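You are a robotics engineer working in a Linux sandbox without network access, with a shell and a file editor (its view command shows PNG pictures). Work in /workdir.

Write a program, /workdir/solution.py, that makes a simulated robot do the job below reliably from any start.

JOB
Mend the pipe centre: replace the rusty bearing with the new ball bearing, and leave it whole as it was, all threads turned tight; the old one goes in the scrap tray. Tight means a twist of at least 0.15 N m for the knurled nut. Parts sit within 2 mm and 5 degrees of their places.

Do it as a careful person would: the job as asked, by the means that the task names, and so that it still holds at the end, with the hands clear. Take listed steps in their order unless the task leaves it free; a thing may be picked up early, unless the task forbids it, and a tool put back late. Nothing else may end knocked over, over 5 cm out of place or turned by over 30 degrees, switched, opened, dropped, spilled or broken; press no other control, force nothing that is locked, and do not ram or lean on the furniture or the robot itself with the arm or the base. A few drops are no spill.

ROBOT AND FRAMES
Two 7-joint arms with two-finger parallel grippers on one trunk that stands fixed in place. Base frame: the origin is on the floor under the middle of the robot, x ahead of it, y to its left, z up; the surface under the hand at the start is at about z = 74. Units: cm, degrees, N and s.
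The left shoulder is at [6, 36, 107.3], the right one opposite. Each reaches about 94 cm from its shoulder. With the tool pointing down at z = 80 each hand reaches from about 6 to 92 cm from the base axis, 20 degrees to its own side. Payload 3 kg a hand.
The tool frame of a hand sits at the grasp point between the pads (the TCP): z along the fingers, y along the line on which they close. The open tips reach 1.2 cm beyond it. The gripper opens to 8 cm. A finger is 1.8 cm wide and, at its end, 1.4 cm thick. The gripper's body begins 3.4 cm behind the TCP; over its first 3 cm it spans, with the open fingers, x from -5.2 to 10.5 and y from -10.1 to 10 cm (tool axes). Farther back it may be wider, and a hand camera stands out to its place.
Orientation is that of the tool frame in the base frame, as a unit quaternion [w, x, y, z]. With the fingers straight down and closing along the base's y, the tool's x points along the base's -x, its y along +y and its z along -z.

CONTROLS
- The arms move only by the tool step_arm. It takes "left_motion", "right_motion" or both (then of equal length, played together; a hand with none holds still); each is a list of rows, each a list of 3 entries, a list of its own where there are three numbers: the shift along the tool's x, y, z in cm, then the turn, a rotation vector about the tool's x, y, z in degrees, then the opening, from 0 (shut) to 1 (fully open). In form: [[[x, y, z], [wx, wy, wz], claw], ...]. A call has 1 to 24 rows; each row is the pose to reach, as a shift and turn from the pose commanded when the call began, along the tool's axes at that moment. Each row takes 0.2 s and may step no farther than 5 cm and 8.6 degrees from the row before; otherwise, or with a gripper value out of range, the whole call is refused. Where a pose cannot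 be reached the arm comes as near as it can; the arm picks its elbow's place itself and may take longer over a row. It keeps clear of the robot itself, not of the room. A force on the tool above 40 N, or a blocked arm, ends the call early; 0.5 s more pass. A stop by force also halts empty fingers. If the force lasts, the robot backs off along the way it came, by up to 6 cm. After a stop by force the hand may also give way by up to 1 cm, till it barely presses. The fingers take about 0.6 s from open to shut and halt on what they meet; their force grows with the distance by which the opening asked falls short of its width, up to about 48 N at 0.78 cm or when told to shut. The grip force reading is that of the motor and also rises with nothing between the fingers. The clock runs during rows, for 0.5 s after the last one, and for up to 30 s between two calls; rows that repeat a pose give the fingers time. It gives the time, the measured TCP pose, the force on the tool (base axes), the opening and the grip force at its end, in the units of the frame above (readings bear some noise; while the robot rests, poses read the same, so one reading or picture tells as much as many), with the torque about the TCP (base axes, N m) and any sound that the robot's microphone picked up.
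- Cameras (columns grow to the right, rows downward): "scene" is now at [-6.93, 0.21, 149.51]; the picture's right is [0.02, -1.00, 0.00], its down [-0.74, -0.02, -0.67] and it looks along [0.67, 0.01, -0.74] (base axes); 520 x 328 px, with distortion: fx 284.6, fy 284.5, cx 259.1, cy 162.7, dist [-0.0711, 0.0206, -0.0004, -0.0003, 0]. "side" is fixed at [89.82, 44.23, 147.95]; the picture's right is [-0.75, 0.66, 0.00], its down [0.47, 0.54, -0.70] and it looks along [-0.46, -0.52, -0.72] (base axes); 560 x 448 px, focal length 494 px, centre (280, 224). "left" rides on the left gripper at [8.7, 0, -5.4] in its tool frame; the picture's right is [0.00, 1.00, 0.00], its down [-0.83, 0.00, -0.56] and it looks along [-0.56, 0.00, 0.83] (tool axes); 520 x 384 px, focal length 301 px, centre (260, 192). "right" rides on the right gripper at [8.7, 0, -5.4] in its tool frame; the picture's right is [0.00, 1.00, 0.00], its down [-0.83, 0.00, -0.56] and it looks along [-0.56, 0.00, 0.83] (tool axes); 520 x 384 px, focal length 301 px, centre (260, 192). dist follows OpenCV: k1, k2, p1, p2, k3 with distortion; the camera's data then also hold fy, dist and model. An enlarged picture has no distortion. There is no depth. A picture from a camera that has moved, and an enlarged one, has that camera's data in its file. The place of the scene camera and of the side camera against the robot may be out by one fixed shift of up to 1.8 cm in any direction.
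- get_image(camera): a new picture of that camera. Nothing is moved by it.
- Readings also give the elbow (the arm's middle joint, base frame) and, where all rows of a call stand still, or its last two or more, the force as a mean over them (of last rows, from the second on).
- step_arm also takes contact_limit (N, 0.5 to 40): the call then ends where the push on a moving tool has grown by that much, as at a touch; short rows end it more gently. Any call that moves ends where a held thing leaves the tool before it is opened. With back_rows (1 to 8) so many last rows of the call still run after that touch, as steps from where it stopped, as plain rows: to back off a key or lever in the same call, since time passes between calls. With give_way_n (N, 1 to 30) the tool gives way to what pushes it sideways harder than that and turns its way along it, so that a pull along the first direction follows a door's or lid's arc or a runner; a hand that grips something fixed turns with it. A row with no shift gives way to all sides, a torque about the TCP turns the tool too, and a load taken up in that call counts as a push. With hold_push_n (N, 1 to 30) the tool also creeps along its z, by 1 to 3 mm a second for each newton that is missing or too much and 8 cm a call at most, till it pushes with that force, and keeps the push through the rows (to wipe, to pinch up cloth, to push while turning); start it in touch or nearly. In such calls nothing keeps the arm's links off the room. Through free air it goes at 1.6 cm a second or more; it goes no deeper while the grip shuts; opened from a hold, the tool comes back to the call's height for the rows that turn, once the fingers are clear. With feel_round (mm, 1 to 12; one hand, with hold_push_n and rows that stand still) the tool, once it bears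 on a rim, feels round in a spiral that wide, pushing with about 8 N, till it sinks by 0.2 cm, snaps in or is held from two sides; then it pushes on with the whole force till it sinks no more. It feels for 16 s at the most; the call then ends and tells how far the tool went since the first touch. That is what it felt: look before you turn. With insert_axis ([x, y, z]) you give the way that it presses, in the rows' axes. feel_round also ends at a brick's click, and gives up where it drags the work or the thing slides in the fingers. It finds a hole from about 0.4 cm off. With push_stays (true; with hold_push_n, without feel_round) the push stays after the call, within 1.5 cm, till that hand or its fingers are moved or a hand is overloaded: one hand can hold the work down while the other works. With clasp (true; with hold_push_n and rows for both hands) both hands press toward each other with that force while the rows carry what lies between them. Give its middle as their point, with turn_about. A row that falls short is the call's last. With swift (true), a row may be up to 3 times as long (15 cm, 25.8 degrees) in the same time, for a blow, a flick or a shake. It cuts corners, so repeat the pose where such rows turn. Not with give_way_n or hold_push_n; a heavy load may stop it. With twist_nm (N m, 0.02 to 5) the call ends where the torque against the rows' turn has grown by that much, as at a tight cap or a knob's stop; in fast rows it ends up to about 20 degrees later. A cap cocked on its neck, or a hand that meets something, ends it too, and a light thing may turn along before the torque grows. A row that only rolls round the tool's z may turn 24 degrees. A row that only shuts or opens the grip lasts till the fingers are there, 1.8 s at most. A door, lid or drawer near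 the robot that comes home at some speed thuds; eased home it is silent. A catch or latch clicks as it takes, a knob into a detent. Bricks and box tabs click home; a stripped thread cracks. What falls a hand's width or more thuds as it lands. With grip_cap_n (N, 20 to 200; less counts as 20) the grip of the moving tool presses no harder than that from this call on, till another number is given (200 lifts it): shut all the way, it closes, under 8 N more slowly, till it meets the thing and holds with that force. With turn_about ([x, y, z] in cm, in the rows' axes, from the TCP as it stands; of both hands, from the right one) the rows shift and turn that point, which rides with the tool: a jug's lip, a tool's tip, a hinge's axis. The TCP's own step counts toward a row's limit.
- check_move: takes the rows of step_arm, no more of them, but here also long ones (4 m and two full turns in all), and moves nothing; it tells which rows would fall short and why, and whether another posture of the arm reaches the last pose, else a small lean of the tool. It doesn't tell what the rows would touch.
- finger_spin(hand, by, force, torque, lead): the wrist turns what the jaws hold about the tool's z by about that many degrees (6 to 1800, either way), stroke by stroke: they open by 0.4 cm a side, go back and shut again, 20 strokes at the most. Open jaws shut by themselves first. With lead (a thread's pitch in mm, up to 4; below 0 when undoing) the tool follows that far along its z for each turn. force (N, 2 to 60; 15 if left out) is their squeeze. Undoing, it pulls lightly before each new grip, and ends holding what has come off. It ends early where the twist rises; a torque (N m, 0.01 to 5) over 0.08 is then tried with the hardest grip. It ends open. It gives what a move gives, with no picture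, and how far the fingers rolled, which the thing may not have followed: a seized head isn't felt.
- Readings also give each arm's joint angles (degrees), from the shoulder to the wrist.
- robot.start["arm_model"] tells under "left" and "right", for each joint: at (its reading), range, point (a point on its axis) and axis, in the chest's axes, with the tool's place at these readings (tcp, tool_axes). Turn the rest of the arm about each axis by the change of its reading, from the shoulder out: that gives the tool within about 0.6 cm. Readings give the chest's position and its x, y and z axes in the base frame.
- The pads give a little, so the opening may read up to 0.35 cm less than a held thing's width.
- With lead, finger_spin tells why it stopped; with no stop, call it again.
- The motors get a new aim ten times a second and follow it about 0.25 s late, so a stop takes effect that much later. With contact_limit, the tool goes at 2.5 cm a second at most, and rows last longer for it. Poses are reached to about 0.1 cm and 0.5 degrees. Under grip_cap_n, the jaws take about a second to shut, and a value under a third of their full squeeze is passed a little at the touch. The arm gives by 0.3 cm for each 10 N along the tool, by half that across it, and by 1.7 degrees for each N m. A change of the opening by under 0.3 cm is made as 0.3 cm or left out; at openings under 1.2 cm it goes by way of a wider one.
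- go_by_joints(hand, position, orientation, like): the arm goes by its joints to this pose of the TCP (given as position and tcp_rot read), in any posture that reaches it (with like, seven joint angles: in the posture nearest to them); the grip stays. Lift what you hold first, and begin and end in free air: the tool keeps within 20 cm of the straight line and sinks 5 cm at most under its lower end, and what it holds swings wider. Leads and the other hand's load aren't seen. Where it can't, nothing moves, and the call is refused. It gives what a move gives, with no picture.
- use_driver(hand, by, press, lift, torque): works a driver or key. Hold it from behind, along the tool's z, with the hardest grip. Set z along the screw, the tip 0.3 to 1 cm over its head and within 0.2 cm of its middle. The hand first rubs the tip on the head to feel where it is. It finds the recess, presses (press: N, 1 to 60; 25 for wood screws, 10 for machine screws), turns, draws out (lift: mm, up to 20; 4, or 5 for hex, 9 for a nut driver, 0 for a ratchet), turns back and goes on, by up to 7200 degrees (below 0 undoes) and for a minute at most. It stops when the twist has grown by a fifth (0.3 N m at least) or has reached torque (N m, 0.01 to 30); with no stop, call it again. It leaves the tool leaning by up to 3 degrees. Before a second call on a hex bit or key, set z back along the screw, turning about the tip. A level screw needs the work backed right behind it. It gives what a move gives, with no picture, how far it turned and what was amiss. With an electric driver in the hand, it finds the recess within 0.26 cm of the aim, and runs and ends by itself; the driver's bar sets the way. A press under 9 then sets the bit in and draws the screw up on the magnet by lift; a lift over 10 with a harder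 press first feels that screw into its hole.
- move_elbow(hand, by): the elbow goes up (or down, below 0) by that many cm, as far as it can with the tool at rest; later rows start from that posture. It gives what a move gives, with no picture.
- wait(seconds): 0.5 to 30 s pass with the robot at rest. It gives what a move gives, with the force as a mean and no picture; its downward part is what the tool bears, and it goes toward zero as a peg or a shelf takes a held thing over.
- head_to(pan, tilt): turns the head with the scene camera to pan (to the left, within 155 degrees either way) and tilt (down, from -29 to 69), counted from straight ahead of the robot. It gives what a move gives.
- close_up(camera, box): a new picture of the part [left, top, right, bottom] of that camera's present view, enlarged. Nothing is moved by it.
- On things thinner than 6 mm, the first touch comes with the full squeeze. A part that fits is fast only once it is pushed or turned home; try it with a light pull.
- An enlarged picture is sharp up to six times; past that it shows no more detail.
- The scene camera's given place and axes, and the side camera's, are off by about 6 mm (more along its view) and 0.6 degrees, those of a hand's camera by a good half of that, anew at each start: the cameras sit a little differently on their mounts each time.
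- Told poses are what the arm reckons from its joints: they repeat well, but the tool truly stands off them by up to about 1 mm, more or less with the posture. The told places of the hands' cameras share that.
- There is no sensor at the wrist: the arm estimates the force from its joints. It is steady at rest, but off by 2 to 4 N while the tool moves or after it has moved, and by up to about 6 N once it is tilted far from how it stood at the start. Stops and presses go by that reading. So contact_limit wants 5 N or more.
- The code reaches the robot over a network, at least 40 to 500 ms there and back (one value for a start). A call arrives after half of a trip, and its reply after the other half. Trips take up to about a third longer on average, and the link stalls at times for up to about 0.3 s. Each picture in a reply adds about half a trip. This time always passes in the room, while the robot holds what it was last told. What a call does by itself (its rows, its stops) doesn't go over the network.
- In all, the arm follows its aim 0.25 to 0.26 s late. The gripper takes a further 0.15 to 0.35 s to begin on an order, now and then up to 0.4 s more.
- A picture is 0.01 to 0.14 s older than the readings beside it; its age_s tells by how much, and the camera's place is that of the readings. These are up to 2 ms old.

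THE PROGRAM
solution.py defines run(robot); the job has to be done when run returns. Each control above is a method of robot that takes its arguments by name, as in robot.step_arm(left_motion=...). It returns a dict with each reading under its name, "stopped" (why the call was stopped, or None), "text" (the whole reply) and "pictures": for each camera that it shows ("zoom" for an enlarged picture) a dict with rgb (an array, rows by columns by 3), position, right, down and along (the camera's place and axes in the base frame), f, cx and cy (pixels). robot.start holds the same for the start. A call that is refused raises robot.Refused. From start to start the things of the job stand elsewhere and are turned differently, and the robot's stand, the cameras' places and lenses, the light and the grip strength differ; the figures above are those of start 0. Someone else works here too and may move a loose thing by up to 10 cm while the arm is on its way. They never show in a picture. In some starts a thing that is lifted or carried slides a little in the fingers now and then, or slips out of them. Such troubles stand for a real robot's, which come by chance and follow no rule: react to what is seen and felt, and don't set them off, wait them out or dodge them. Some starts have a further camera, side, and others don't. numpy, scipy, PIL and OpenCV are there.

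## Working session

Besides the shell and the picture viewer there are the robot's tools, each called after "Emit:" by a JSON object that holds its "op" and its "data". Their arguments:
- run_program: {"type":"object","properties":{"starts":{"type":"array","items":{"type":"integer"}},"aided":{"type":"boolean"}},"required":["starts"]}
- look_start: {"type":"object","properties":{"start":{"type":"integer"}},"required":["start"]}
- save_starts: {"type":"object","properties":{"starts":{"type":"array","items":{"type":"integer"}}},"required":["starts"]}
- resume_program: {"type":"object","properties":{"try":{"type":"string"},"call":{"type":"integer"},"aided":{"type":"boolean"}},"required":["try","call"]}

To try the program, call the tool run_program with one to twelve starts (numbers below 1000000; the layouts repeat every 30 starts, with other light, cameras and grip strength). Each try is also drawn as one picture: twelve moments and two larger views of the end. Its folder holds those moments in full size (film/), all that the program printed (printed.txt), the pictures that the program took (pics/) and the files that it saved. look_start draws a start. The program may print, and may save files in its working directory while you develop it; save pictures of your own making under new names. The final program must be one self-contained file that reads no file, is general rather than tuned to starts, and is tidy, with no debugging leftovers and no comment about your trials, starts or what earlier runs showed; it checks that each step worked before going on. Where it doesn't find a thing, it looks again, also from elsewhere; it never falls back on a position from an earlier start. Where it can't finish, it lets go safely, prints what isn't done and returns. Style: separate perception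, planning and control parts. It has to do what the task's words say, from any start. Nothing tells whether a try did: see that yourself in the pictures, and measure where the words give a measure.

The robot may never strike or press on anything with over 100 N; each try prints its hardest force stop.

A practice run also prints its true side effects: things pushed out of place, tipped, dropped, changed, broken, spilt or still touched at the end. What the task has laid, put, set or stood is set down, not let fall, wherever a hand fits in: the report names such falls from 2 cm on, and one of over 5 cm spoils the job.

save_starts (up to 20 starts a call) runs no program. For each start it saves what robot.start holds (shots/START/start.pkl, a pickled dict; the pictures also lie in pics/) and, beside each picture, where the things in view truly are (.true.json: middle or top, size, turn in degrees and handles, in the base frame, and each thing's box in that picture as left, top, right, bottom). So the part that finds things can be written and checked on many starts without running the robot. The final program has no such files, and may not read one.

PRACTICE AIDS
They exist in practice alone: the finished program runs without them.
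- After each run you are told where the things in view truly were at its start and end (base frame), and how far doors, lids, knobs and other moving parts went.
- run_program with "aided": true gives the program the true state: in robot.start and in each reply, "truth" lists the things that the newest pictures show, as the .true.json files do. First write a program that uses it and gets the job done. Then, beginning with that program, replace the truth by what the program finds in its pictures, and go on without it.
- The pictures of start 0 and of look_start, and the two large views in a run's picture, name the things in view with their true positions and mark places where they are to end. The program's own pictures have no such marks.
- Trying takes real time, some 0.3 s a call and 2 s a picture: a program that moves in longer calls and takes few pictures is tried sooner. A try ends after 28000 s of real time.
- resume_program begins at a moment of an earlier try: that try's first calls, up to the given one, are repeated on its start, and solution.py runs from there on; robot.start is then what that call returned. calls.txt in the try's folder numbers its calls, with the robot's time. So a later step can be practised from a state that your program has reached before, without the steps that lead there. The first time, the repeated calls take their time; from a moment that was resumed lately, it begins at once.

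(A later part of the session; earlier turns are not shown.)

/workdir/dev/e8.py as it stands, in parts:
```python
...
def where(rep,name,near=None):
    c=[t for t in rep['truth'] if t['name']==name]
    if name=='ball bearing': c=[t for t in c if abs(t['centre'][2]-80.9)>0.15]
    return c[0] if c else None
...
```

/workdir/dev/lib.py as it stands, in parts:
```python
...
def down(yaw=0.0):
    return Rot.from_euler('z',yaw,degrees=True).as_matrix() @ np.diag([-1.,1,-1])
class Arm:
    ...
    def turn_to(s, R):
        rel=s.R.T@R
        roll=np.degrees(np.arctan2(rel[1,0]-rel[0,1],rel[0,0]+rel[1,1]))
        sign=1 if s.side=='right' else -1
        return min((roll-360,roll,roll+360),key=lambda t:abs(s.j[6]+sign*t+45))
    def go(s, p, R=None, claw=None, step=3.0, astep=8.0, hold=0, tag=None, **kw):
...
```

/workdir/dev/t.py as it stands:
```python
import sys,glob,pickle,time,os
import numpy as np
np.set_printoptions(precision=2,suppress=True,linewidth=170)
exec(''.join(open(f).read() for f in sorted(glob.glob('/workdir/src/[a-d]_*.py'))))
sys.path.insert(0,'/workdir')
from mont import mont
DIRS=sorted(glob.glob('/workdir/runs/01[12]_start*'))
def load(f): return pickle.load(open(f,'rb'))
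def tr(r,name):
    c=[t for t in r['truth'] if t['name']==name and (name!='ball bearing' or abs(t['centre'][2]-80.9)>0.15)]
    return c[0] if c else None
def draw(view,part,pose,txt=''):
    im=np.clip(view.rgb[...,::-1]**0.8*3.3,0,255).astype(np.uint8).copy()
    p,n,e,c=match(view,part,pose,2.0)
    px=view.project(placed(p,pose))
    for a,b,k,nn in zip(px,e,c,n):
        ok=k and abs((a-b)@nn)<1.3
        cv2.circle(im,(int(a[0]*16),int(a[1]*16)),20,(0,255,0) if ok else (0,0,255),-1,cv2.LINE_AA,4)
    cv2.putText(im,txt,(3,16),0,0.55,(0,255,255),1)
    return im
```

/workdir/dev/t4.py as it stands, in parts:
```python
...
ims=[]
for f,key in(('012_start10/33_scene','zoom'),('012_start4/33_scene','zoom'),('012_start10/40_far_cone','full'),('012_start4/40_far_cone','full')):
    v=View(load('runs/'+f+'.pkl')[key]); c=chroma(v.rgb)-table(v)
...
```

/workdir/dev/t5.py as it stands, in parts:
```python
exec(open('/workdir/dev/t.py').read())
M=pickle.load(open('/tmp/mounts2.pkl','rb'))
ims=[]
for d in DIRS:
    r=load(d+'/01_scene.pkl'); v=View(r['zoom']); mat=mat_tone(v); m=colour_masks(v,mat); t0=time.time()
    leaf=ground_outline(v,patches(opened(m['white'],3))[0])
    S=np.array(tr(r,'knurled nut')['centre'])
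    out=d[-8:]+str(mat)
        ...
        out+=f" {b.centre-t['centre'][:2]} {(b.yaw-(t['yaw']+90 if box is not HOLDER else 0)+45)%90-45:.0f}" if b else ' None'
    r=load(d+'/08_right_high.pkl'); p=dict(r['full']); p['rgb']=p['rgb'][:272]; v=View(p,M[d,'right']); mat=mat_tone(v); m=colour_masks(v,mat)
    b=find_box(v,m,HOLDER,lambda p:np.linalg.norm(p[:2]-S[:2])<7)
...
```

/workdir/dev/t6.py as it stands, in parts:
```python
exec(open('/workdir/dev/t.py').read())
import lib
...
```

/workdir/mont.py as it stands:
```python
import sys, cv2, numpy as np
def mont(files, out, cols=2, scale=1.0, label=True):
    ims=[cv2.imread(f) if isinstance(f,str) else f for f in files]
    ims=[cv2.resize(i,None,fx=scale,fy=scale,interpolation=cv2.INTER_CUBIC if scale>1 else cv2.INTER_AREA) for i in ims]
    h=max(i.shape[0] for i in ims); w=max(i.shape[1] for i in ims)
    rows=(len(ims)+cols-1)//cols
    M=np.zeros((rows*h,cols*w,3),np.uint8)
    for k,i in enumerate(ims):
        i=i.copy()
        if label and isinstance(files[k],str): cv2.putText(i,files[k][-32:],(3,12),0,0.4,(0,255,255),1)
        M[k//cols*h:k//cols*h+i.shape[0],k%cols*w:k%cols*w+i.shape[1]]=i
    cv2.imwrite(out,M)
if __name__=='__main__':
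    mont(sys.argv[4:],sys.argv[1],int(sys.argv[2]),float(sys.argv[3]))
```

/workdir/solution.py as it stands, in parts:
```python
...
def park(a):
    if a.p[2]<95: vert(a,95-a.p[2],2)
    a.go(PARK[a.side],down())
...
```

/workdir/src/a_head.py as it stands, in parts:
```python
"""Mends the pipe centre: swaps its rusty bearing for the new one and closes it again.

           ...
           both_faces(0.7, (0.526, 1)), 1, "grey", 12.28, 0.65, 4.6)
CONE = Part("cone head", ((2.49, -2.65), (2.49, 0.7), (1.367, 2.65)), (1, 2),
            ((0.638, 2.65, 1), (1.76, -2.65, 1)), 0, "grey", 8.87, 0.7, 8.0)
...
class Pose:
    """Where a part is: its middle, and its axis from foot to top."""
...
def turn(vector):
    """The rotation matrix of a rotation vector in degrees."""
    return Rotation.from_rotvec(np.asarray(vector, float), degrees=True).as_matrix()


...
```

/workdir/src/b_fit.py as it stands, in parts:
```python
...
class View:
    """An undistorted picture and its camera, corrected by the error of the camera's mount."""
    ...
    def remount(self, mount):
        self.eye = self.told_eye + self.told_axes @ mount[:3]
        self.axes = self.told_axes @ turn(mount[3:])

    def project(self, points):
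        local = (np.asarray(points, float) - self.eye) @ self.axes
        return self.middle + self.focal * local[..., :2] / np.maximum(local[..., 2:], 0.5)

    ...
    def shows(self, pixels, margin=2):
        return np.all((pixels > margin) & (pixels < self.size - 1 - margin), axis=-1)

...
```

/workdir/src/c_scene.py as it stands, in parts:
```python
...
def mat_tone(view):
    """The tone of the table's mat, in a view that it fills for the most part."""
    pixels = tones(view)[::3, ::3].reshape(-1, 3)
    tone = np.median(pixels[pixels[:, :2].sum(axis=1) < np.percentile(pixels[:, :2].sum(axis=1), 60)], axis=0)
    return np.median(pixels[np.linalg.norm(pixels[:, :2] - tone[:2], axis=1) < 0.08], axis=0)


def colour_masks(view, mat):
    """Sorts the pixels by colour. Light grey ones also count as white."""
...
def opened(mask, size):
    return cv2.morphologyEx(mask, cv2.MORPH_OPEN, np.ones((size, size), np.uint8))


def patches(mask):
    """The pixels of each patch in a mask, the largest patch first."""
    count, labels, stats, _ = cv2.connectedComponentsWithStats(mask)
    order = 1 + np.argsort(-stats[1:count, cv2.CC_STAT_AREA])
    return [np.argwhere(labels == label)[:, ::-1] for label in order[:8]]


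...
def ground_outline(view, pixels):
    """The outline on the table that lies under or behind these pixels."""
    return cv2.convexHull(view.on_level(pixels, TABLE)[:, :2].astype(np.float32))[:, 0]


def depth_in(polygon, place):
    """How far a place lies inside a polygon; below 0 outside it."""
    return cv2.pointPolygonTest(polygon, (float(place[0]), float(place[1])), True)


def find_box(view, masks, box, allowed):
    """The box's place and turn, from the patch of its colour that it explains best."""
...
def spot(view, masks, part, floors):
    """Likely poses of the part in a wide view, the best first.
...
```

View /tmp/m.png

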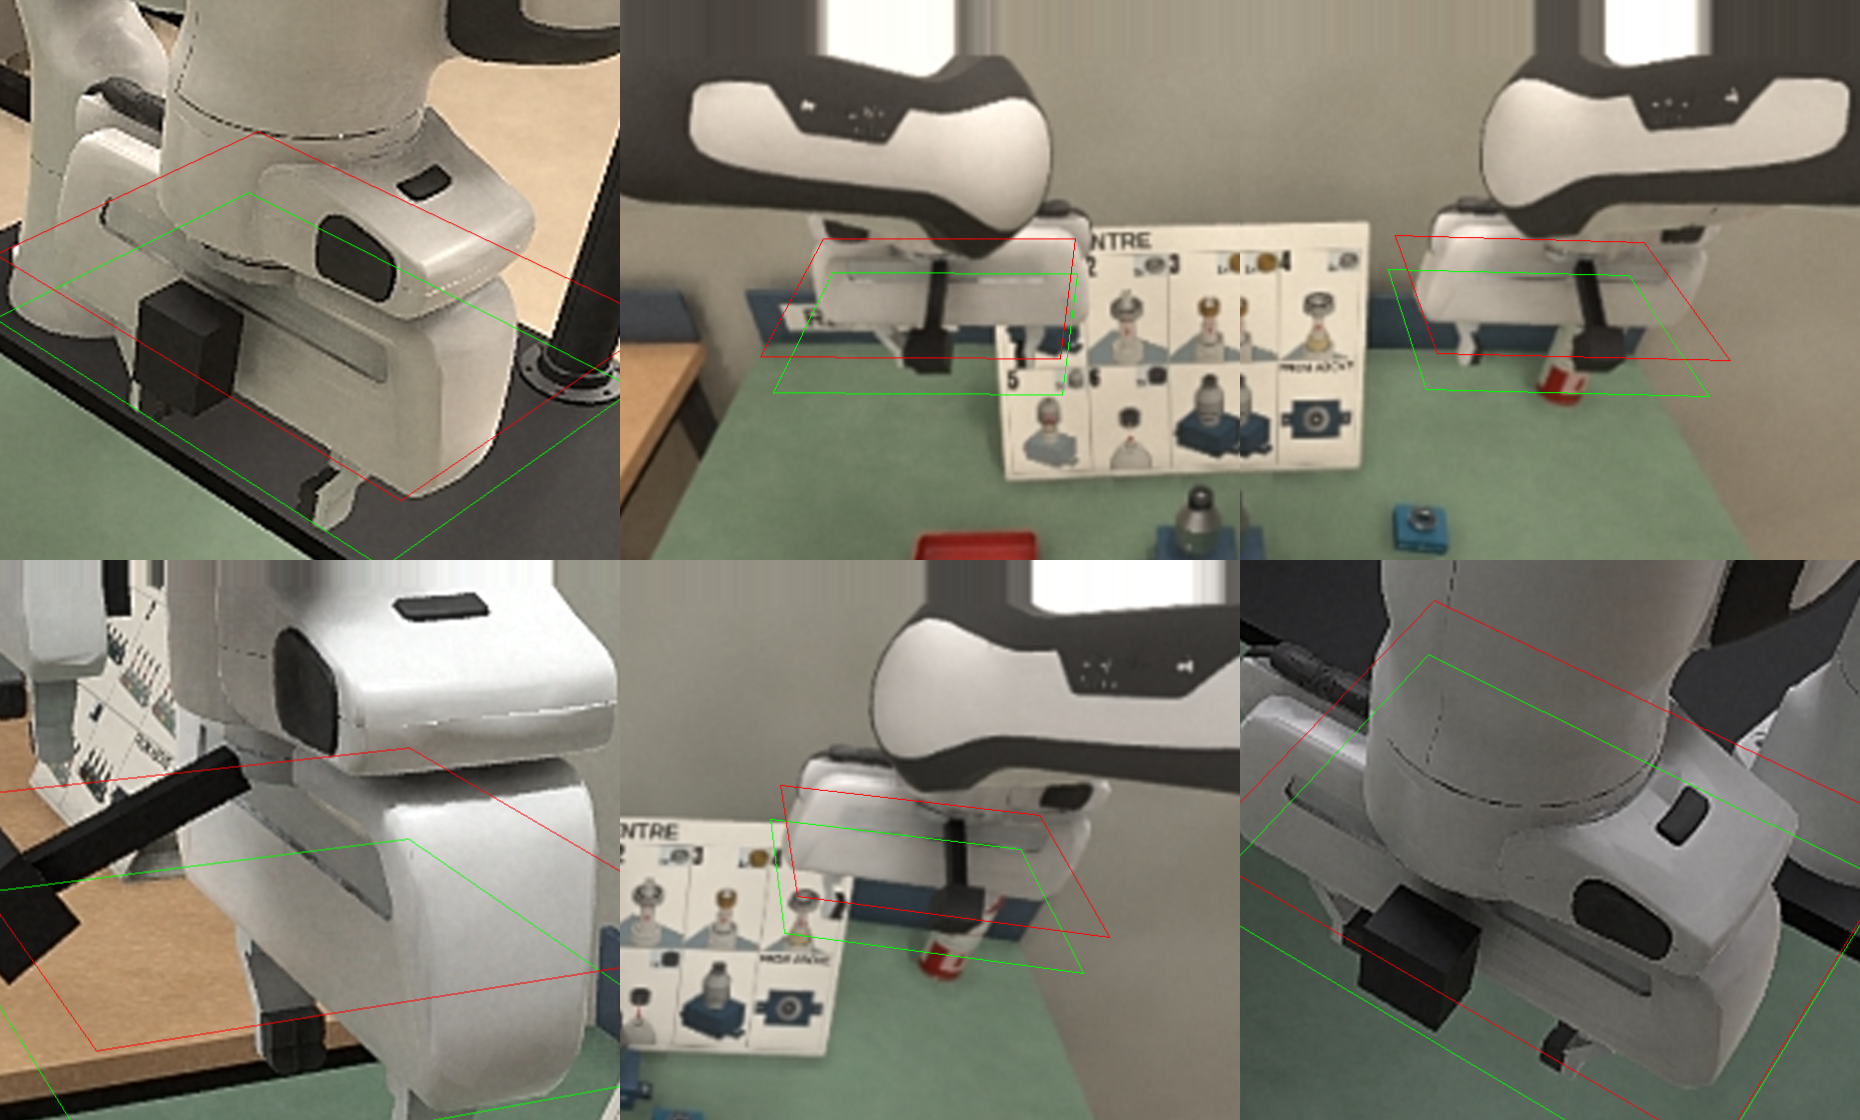

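```bash
cd /workdir; cat > src/d_plan.py <<'E'
# ---------------------------------------------------------------------------
# Planning: where things are, and how a hand gets at them
# ---------------------------------------------------------------------------

STUD_TIP = TABLE + 12.6
NUT_FREE = 13.2          # the nut's middle above the table where its thread begins
PITCH = 0.15
LEAFLET_SLOPE = 2.75
FINGER_TIP = 1.2
SHOULDERS = {"left": np.array([6.0, 36.0]), "right": np.array([6.0, -36.0])}
REACH = 79.0
CELL, MAP_CORNER, MAP_SHAPE = 0.25, np.array([0.0, -80.0]), (640, 480)


def pointing_down(yaw=0.0, tilt=0.0):
    """The tool's axes. At yaw 0 its camera is on the robot's side; a tilt above 0 lowers the camera."""
    return turn(yaw * UP) @ np.diag([-1.0, 1.0, -1.0]) @ turn([0, -tilt, 0])


def block(xs, ys, zs):
    """Points all through a block, given by its spans."""
    spans = [np.linspace(a, b, int(abs(b - a) / 0.7) + 2) for a, b in (xs, ys, zs)]
    return np.stack(np.meshgrid(*spans), axis=-1).reshape(-1, 3)


def hand_shape(opening):
    """Points of a hand in its tool frame: fingers, body, camera and wrist."""
    inner = opening / 2
    finger = np.vstack([block((-0.9, 0.9), (inner, inner + 1.4), (FINGER_TIP, -1.0)),
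                        block((-1.1, 1.1), (inner + 0.3, inner + 2.2), (-1.0, -2.0)),
                        block((-1.2, 1.2), (inner + 0.3, inner + 3.0), (-2.0, -3.4))])
    body = [block((-3.6, 3.4), (-10.2, 10.2), (z, z)) for z in (-3.2, -6.0, -10.0)]
    wrist = [block((-6.0, 6.0), (-6.0, 6.0), (z, z)) for z in (-11.0, -16.0, -22.0)]
    return np.vstack([finger, finger * [1, -1, 1], *body, *wrist,
                      block((7.0, 12.0), (-2.0, 2.0), (-3.6, -9.0))])


def depth_below(part, axis):
    """How far a part reaches below its middle."""
    return max(r * np.hypot(axis[0], axis[1]) - z * axis[2] for r, z in part.profile)


def in_reach(side, place):
    return np.linalg.norm(place[:2] - SHOULDERS[side]) < REACH


class Bench:
    """What is known of the table and of the things on it."""

    def __init__(self, table, leaflet, holder):
        self.table, self.leaflet = table, leaflet
        self.boxes = {HOLDER.colour: holder}
        self.poses = {}

    @property
    def spindle(self):
        return self.boxes[HOLDER.colour].centre

    def seat(self, part):
        return Pose(np.array([*self.spindle, TABLE + part.seat]))

    def on_spindle(self, pose):
        return np.linalg.norm(pose.centre[:2] - self.spindle) < 0.8

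    def open_ground(self, place):
        return depth_in(self.table, place) > 0 > depth_in(self.leaflet, place)

    def floor(self, place):
        return TABLE + max([box.floor for box in self.boxes.values() if box.distance(place) < 0], default=0)

    def floors(self, place, doubt=2.0):
        """The surfaces that may lie under a place that is only roughly known."""
        if not self.open_ground(place):
            return set()
        levels = {TABLE + box.floor for box in self.boxes.values() if box.distance(place) < doubt}
        covered = any(box.distance(place) < -doubt for box in self.boxes.values())
        return levels if covered else levels | {TABLE}

    def heights(self, without):
        """A map of how high everything but one part stands."""
        x, y = np.meshgrid(*(MAP_CORNER[k] + CELL * np.arange(MAP_SHAPE[1 - k]) for k in (0, 1)))
        places = np.dstack([x, y])
        behind = cv2.fillConvexPoly(np.zeros(MAP_SHAPE, np.uint8),
                                    np.round((self.leaflet - MAP_CORNER) / CELL).astype(np.int32), 1)
        layers = [np.minimum(np.cumsum(behind, axis=1) * behind * CELL * LEAFLET_SLOPE, 27)]
        for box in self.boxes.values():
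            distance = box.distance(places)
            layers.append(np.where(distance < -0.8, box.floor, box.size[2]) * (distance < 0))
        lugs = replace(self.boxes[HOLDER.colour], size=(3.0, 13.8, 1.2))
        layers.append(lugs.size[2] * (lugs.distance(places) < 0))
        from_axis = np.linalg.norm(places - self.spindle, axis=2)
        layers += [(OLD.seat - OLD.half) * (from_axis < OLD.radius), (STUD_TIP - TABLE) * (from_axis < 0.85)]
        for part, pose in self.poses.items():
            if part is not without:
                radius = part.radius if pose.lean < 10 else np.hypot(part.radius, part.half)
                top = pose.centre[2] + depth_below(part, -pose.axis) - TABLE
                layers.append(top * (np.linalg.norm(places - pose.centre[:2], axis=2) < radius))
        return (TABLE + np.max(layers, axis=0)).astype(np.float32)

    def crowding(self, without):
        """A function that tells how tight it is for some points: 0 if free, infinite if they touch."""
        heights = self.heights(without)
        maps = [(cv2.dilate(heights, cv2.getStructuringElement(cv2.MORPH_ELLIPSE, (size, size))), cost)
                for size, cost in ((3, np.inf), (7, 60.0), (15, 25.0))]

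        def cost_of(points):
            column, row = np.clip(np.round((points[:, :2] - MAP_CORNER) / CELL).astype(int),
                                  0, np.array(MAP_SHAPE[::-1]) - 1).T
            return next((cost for grown, cost in maps if np.any(points[:, 2] < grown[row, column])), 0.0)

        return cost_of

    def free_spots(self, part, sides):
        """Places on the bare table where a part can wait within reach of these arms, the best first."""
        others = [pose.centre[:2] for other, pose in self.poses.items() if other is not part]
        ranked = []
        for place in block((self.spindle[0] - 28, self.spindle[0] - 8), (-30, 30), (0, 0))[::5, :2]:
            gap = min([box.distance(place) for box in self.boxes.values()]
                      + [np.linalg.norm(place - other) - 2.5 for other in others])
            if gap < 6 or place[0] < 32 or depth_in(self.table, place) < 8:
                continue
            stretch = max(np.linalg.norm(place - SHOULDERS[side]) for side in sides)
            ranked.append((np.linalg.norm(place - self.spindle) + 2 * max(0, 12 - gap)
                           + 2 * max(0, stretch - (REACH - 15)), tuple(place)))
        return [np.array(place) for _, place in sorted(ranked)]


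@dataclass
class Target:
    """A pose of the tool at a part, and how far the fingers open there."""
    position: np.ndarray
    yaw: float
    tilt: float
    opening: float

    @property
    def axes(self):
        return pointing_down(self.yaw, self.tilt)

    def hand_points(self):
        return self.position + hand_shape(self.opening) @ self.axes.T

    def raised_to(self, z):
        return replace(self, position=np.array([*self.position[:2], z]))

    def clear_of(self, floor):
        """The same, but high enough for the finger tips to stay off a floor."""
        tips = FINGER_TIP * np.cos(np.radians(self.tilt)) + 0.9 * abs(np.sin(np.radians(self.tilt)))
        return self.raised_to(max(self.position[2], floor + tips + 0.08))


def plan_grasps(bench, part, pose):
    """Ways to take a loose part across its diameter without touching anything else, the best first."""
    crowding = bench.crowding(part)
    floor = bench.floor(pose.centre)
    if pose.lean < 12:
        yaws, point = range(-165, 181, 15), pose.centre + part.grip * pose.axis
    else:
        heading = np.degrees(np.arctan2(pose.axis[1], pose.axis[0]))
        yaws = [(heading + way + 180) % 360 - 180 for way in (0, 180)]
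        waist = np.mean([z for r, z in part.profile if r == part.radius])
        point = pose.centre + waist * pose.axis + 0.3 * UP
    ranked = []
    for yaw in yaws:
        for tilt in (0, 15, -15, 30, -30, 45, -45):
            for opening in (part.opening, 2 * part.radius + 0.9):
                target = Target(point, yaw, tilt, opening).clear_of(floor)
                top_away = part is CONE and pose.lean > 45 and target.axes[:, 0] @ pose.axis < 0
                cost = (crowding(target.hand_points()) + 0.15 * abs(yaw) + 3 * abs(tilt)
                        + 5 * (part.opening - opening) + 300 * top_away)
                if np.isfinite(cost):
                    ranked.append((cost, len(ranked), target))
    return [target for _, _, target in sorted(ranked)]


def plan_set_downs(bench, part, held, place):
    """Ways to set a held part down at a place, as nearly upright as can be, the best first.

    held is the part's pose in the tool frame.
    """
    crowding = bench.crowding(part)
    floor = bench.floor(place)
    ranked = []
    for tilt in range(-60, 46, 5):
        for yaw in range(-150, 181, 30):
            axes = pointing_down(yaw, tilt)
            axis = axes @ held.axis
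            axis = axis if part is CONE else axis * np.sign(axis[2] + 1e-9)
            centre = np.array([*place[:2], floor + depth_below(part, axis)])
            target = Target(centre - axes @ held.centre, yaw, tilt, part.opening).clear_of(floor)
            points = target.hand_points()
            lean = Pose(centre, axis).lean
            if points[points[:, 2].argmin(), 2] > floor and np.sum(points[:, 2] < floor + 0.6) < 30:
                cost = crowding(points) + 3 * lean + 0.5 * abs(tilt) + 0.1 * abs(yaw)
                if np.isfinite(cost):
                    ranked.append((cost, len(ranked), target))
    return [target for _, _, target in sorted(ranked)]


E
cat > dev/t7.py <<'E'
exec(open('/workdir/dev/t.py').read())
M=pickle.load(open('/tmp/mounts2.pkl','rb'))
parts={'knurled nut':NUT,'cone head':CONE,'ball bearing':NEW,'rusty bearing':OLD}
def bench_of(d):
    r=load(d+'/01_scene.pkl'); v=View(r['zoom']); mat=mat_tone(v); m=colour_masks(v,mat)
    leaf=ground_outline(v,patches(opened(m['white'],3))[0]); S=np.round(tr(r,'knurled nut')['centre'][:2])
    h=find_box(v,m,HOLDER,lambda p:depth_in(leaf,p)<0); mount=np.r_[np.r_[S-h.centre,0]@v.told_axes,0,0,0]; v.remount(mount)
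    leaf=ground_outline(v,patches(opened(m['white'],3))[0])
    b=Bench(np.array([[20,-50],[100,-50],[100,50],[20,50]],np.float32),leaf,replace(h,centre=S))
    for box in(TRAY,CARTON):
        q=find_box(v,m,box,b.open_ground)
        if q: b.boxes[box.colour]=q
    mats={'scene':mat}
    for side,f in(('left','02_left_high'),('right','08_right_high')):
        p=dict(load(d+f'/{f}.pkl')['full']); p['rgb']=p['rgb'][:272]; mats[side]=mat_tone(View(p))
    return b,mats,mount
if __name__=='__main__':
  for d in DIRS[1:]:
    b,mats,sm=bench_of(d); out=d[-7:]
    fs=sorted(glob.glob(d+'/*.pkl'))
    for f in [f for f in fs if 'scene' in f and 'zoom' in load(f)][3:4]+[f for f in fs if 'far_cone' in f][-1:]:
        r=load(f)
        if 'scene' in f: v=View(r['zoom'],sm); m=colour_masks(v,mats['scene'])
        else: p=dict(r['full']); p['rgb']=p['rgb'][:272]; v=View(p,M[d,r['side']]); m=colour_masks(v,mats[r['side']])
        out+=' | '+f[-9:-4]
        for n,part in parts.items():
            t=tr(r,n)
            if t is None or not v.shows(v.project(t['centre']),10) or t['centre'][2]>80: continue
            t0=time.time(); c=spot(v,m,part,b.floors)
            e=[np.linalg.norm(p.centre[:2]-t['centre'][:2]) for p in c]
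            k=int(np.argmin(e)) if e else -1
            out+=f" {n[:4]}:#{k}/{len(c)} e{e[k]:.1f} q{c[k].quality:.2f} l{c[k].lean:.0f} o{max([p.quality for i,p in enumerate(c) if i!=k],default=0):.2f} {time.time()-t0:.1f}s" if e else f" {n[:4]}:NONE"
    print(out)
E
time python3 dev/t7.py
```

```text
start13 | _cone knur:#0/1 e0.2 q1.00 l0 o0.00 0.9s cone:#0/1 e0.0 q0.71 l0 o0.00 3.7s rust:#0/2 e0.7 q0.75 l90 o0.67 1.5s
_start2 | _cone knur:#0/1 e0.2 q1.00 l0 o0.00 0.9s cone:#0/1 e0.2 q0.66 l0 o0.00 4.0s rust:#0/2 e0.6 q0.77 l90 o0.65 1.2s
start10 | scene knur:#0/7 e0.1 q1.00 l0 o0.82 1.3s cone:#2/5 e0.2 q0.71 l0 o0.77 6.1s ball:#4/6 e0.3 q0.77 l0 o0.98 2.0s rust:#2/4 e1.6 q0.72 l90 o0.81 1.1s | _cone knur:#0/1 e0.1 q1.00 l0 o0.00 0.9s cone:#0/1 e0.1 q0.73 l0 o0.00 3.5s rust:#0/2 e0.9 q0.86 l90 o0.69 1.3s
start11 | scene knur:#0/4 e0.3 q1.00 l0 o0.71 1.2s cone:#0/1 e0.6 q0.71 l0 o0.00 5.5s ball:#2/6 e0.8 q0.83 l90 o0.89 1.8s rust:#0/2 e1.5 q0.85 l90 o0.74 1.0s | _cone knur:#0/2 e0.1 q1.00 l0 o0.50 0.8s cone:#0/1 e0.1 q0.71 l0 o0.00 3.2s rust:#0/1 e1.2 q0.89 l90 o0.00 1.4s
start12 | scene knur:#0/5 e0.2 q1.00 l0 o0.71 1.1s cone:#0/1 e0.3 q0.69 l0 o0.00 5.3s ball:#4/7 e1.9 q0.68 l90 o0.88 1.8s rust:#0/2 e1.4 q0.85 l90 o0.74 1.2s | _cone knur:#0/1 e0.0 q1.00 l0 o0.00 1.0s cone:#0/1 e0.1 q0.69 l0 o0.00 4.2s rust:#0/2 e1.2 q0.86 l90 o0.70 1.4s
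start14 | scene knur:#0/4 e0.3 q1.00 l0 o0.71 1.0s cone:#1/2 e0.3 q0.73 l0 o0.75 5.4s ball:#0/7 e1.1 q0.90 l0 o0.89 1.6s rust:#0/2 e0.9 q0.87 l90 o0.74 1.0s | _cone knur:#0/1 e0.1 q1.00 l0 o0.00 0.9s cone:#0/1 e0.1 q0.65 l0 o0.00 3.7s rust:#0/2 e0.8 q0.92 l90 o0.73 1.2s
_start3 | scene knur:#0/5 e0.3 q1.00 l0 o0.68 1.1s cone:#0/1 e0.3 q0.71 l0 o0.00 5.0s ball:#4/8 e0.4 q0.80 l0 o0.92 1.5s rust:#0/2 e1.3 q0.81 l90 o0.70 0.7s | _cone knur:#0/1 e0.0 q1.00 l0 o0.00 0.8s cone:#0/1 e0.2 q0.66 l0 o0.00 3.1s rust:#0/2 e0.6 q0.85 l90 o0.69 1.4s
start31 | scene knur:#0/4 e0.3 q1.00 l0 o0.81 1.2s cone:#0/3 e0.3 q0.75 l0 o0.74 5.4s ball:#2/7 e1.5 q0.82 l0 o0.95 1.7s rust:#0/2 e1.5 q0.83 l90 o0.71 0.9s | _cone knur:#0/1 e0.1 q1.00 l0 o0.00 0.8s cone:#0/1 e0.1 q0.75 l0 o0.00 3.6s rust:#0/2 e0.7 q0.89 l90 o0.72 1.1s
_start4 | scene knur:#0/5 e0.3 q1.00 l0 o0.78 1.1s cone:#1/3 e0.5 q0.73 l0 o0.74 5.5s ball:#3/5 e1.2 q0.74 l90 o0.92 1.9s rust:#0/2 e1.7 q0.87 l90 o0.72 1.1s | _cone knur:#0/1 e0.2 q1.00 l0 o0.00 0.8s cone:#0/1 e0.1 q0.70 l0 o0.00 3.8s rust:#0/2 e0.6 q0.97 l90 o0.71 1.5s
_start5 | scene knur:#0/5 e0.2 q1.00 l0 o0.73 1.1s cone:#0/1 e0.1 q0.69 l0 o0.00 5.2s ball:#3/7 e1.5 q0.80 l90 o0.93 1.6s rust:#0/2 e1.4 q0.84 l90 o0.75 1.0s | _cone knur:#0/1 e0.1 q1.00 l0 o0.00 0.8s cone:#0/1 e0.1 q0.65 l0 o0.00 3.3s rust:#0/2 e0.8 q0.92 l90 o0.67 1.4s
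_start6 | scene knur:#0/7 e0.2 q1.00 l0 o0.84 1.1s cone:#0/2 e0.2 q0.71 l0 o0.67 5.5s ball:#2/5 e0.1 q0.79 l0 o0.87 1.8s | _cone knur:#0/3 e0.3 q1.00 l0 o0.62 0.9s cone:#0/1 e0.2 q0.68 l0 o0.00 3.5s rust:#0/2 e0.7 q0.93 l90 o0.69 1.3s
_start7 | scene knur:#0/6 e0.3 q1.00 l0 o0.86 1.1s cone:#0/2 e0.2 q0.76 l0 o0.66 5.5s ball:#3/6 e0.1 q0.82 l90 o0.91 1.8s rust:#1/3 e1.1 q0.81 l90 o1.00 1.0s | _cone knur:#0/1 e0.1 q1.00 l0 o0.00 1.0s cone:#0/1 e0.1 q0.74 l0 o0.00 3.9s rust:#0/2 e0.8 q0.93 l90 o0.70 1.2s
_start8 | scene knur:#0/3 e0.3 q1.00 l0 o0.81 1.0s cone:#0/1 e0.3 q0.69 l0 o0.00 4.7s ball:#3/8 e0.3 q0.80 l0 o0.89 1.6s rust:#1/3 e1.3 q0.77 l90 o0.79 0.7s | _cone knur:#0/1 e0.1 q1.00 l0 o0.00 1.0s cone:#0/1 e0.2 q0.69 l0 o0.00 4.6s rust:#0/2 e0.8 q0.99 l90 o0.70 1.3s
_start9 | scene knur:#0/3 e0.2 q1.00 l0 o0.65 1.1s cone:#1/3 e0.2 q0.74 l0 o0.78 4.9s ball:#2/7 e0.3 q0.86 l90 o0.87 1.5s rust:#0/2 e1.4 q0.80 l90 o0.67 0.9s | _cone knur:#0/1 e0.1 q1.00 l0 o0.00 0.7s cone:#0/1 e0.1 q0.72 l0 o0.00 3.2s rust:#0/2 e1.1 q0.99 l90 o0.72 1.3s
real	3m14.325s
user	3m14.154s
sys	0m2.476s
```

```bash
cd /workdir; cp solution.py /tmp/sol_e8.py; cat dev/lib.py > solution.py; cat >> solution.py <<'E'
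def run(robot):
    a=Arm(robot,'right'); l=Arm(robot,'left'); park(l)
    def chk(p,yaw,tilt):
        R=down(yaw)@Rot.from_euler('y',-tilt,degrees=True).as_matrix()
        d=(a.R.T@(np.array(p)-a.p)).tolist(); t=a.turn_to(down(yaw))
        rows=[[d,[0,0,float(t)],1],[d,Rot.from_matrix(a.R.T@R).as_rotvec(degrees=True).tolist(),1]]
        r=robot.check_move(right_motion=rows); print(p,yaw,tilt,round(t),{k:v for k,v in r.items() if k not in('truth',)})
    chk([45,0,77],0,0); chk([75,25,77],0,0); chk([45,0,77],0,-60); chk([45,0,77],180,-60); chk([45,0,77],90,-60); chk([45,0,77],-90,-60); chk([30,25,77],0,0); chk([45,0,77],-120,0)
    for p in([45,0,92],[45,20,92],[65,-25,92],[65,10,92],[35,-25,92]):
        a.go(p,down()); print(p,a.j)
    park(a)
    for p in([45,0,92],[45,-15,92],[65,25,92],[65,-10,92],[35,25,92]):
        l.go(p,down()); print(p,l.j)
    r=robot.close_up(camera='left',box=[0,0,520,384]); print({k:(v.shape if k=='rgb' else v) for k,v in r['pictures']['zoom'].items()}, list(r))
    r=robot.close_up(camera='left',box=[100.5,10.2,300,300]); print({k:(v.shape if k=='rgb' else v) for k,v in r['pictures']['zoom'].items()})
    r=robot.head_to(pan=0,tilt=48); print(list(r),list(r['pictures']))
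E
```

```text
(no output)
```

Emit:
{"op": "run_program", "data": {"starts": [0], "aided": true}}

```text
start 0: the program crashed; ended at 0 s after 0 calls; force stops 0; side effects: none; picture: runs/013_start0/film.png
truly, at the start (base frame, cm): ball bearing middle [63.5, -29.0, 76.5], turned -91.0 degrees; cone head middle [57.0, -5.0, 82.8], turned -90.0 degrees; knurled nut middle [57.0, -5.0, 86.3], turned -90.0 degrees; scrap top [55.0, 20.0, 74.4], turned -87.0 degrees; scrap tray middle [55.0, 20.0, 75.4], turned -87.0 degrees; bearing carton middle [63.5, -29.0, 75.0], turned -97.0 degrees
truly, at the end (base frame, cm): ball bearing middle [63.5, -29.0, 76.5], turned -91.0 degrees; cone head middle [57.0, -5.0, 82.8], turned -90.0 degrees; knurled nut middle [57.0, -5.0, 86.3], turned -90.0 degrees; scrap top [55.0, 20.0, 74.4], turned -87.0 degrees; scrap tray middle [55.0, 20.0, 75.4], turned -87.0 degrees; bearing carton middle [63.5, -29.0, 75.0], turned -97.0 degrees
Traceback (most recent call last):
  File "solution.py", line 83, in run
    a=Arm(robot,'right'); l=Arm(robot,'left'); park(l)
                                               ^^^^
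NameError: name 'park' is not defined
```

```bash
cd /workdir; sed -i 's/^def run(robot):/def park(a): a.go([42,42 if a.side=="left" else -42,105],down())\ndef run(robot):/' solution.py
```

```text
(no output)
```

Emit:
{"op": "run_program", "data": {"starts": [0], "aided": true}}

```text
start 0: the program ran to its end; ended at 48 s after 23 calls; force stops 0; side effects: none; picture: runs/014_start0/film.png
truly, at the start (base frame, cm): ball bearing middle [63.5, -29.0, 76.5], turned -91.0 degrees; cone head middle [57.0, -5.0, 82.8], turned -90.0 degrees; knurled nut middle [57.0, -5.0, 86.3], turned -90.0 degrees; scrap top [55.0, 20.0, 74.4], turned -87.0 degrees; scrap tray middle [55.0, 20.0, 75.4], turned -87.0 degrees; bearing carton middle [63.5, -29.0, 75.0], turned -97.0 degrees
truly, at the end (base frame, cm): ball bearing middle [63.5, -29.0, 76.5], turned -91.0 degrees; cone head middle [57.0, -5.0, 82.8], turned -90.0 degrees; knurled nut middle [57.0, -5.0, 86.3], turned -90.0 degrees; scrap top [55.0, 20.0, 74.4], turned -87.0 degrees; scrap tray middle [55.0, 20.0, 75.4], turned -87.0 degrees; bearing carton middle [63.5, -29.0, 75.0], turned -97.0 degrees
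; short by 14.5 cm and 0.0 degrees; no clear posture reaches the last pose from here)', 'right hand would fall short': 'row 1, 2 (row 1: the arm is stretched; short by 14.5 cm and 0.0 degrees; no clear posture reaches the last pose from here)', 'pictures': {}}
[45, 0, 77] 0 -60 0 {'stopped': None, 'text': 'every row is in reach', 'every row is in reach': '', 'pictures': {}}
[45, 0, 77] 180 -60 -180 {'stopped': None, 'text': 'every row is in reach', 'every row is in reach': '', 'pictures': {}}
[45, 0, 77] 90 -60 -90 {'stopped': None, 'text': 'every row is in reach', 'every row is in reach': '', 'pictures': {}}
[45, 0, 77] -90 -60 90 {'stopped': None, 'text': 'every row is in reach', 'every row is in reach': '', 'pictures': {}}
[30, 25, 77] 0 0 0 {'stopped': None, 'text': 'every row is in reach', 'every row is in reach': '', 'pictures': {}}
[45, 0, 77] -120 0 120 {'stopped': None, 'text': 'every row is in reach', 'every row is in reach': '', 'pictures': {}}
[45, 0, 92] [20.2, 10.6, 22.5, 130.6, -6.4, 39.9, 47.4]
[45, 20, 92] [36.9, 34.6, 21.7, 94.4, -15.1, 54.0, 64.1]
[65, -25, 92] [-0.4, 20.4, 11.4, 115.5, -5.2, 44.5, 13.7]
[65, 10, 92] [27.3, 46.9, 15.4, 72.1, -12.6, 62.6, 43.8]
[35, -25, 92] [12.7, -27.2, 10.5, 171.4, 8.6, 35.4, 14.9]
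[45, 0, 92] [25.6, 10.4, 17.0, 130.4, -4.9, 39.8, 46.0]
[45, -15, 92] [36.3, 27.3, 17.9, 105.4, -10.8, 49.2, 59.4]
[65, 25, 92] [4.2, 19.5, 6.5, 116.6, -2.9, 44.1, 12.6]
[65, -10, 92] [30.8, 45.9, 10.4, 72.6, -8.6, 62.3, 42.5]
[35, 25, 92] [16.3, -26.0, 5.0, 171.0, 4.4, 34.9, 17.0]
{'position': array([26.45, 25.15, 97.28]), 'right': array([ 0.,  1., -0.]), 'down': array([ 0.83, -0.  ,  0.56]), 'along': array([ 0.56, -0.  , -0.83]), 'f': 301.1, 'cx': 260.0, 'cy': 192.0, 'age_s': 0.022, 'rgb': (384, 520, 3)} ['stopped', 'text', '1.00 times; it has an f, cx and cy of its own', 'truth', 'pictures']
{'position': array([26.46, 25.13, 97.29]), 'right': array([ 0.,  1., -0.]), 'down': array([ 0.83, -0.  ,  0.56]), 'along': array([ 0.56, -0.  , -0.83]), 'f': 399.0, 'cx': 339.2, 'cy': 240.9, 'age_s': 0.036, 'rgb': (384, 520, 3)}
['stopped', 'text', 'clock', 'left_position', 'left_tcp_rot', 'left_wrist_force', 'left_wrist_torque', 'left_gripper_width', 'left_grasp_force', 'left_joint angles', 'left_elbow', 'right_position', 'right_tcp_rot', 'right_wrist_force', 'right_wrist_torque', 'right_gripper_width', 'right_grasp_force', 'right_joint angles', 'right_elbow', 'chest position', 'chest axes', 'head pan, tilt', 'truth', 'pictures'] []
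```

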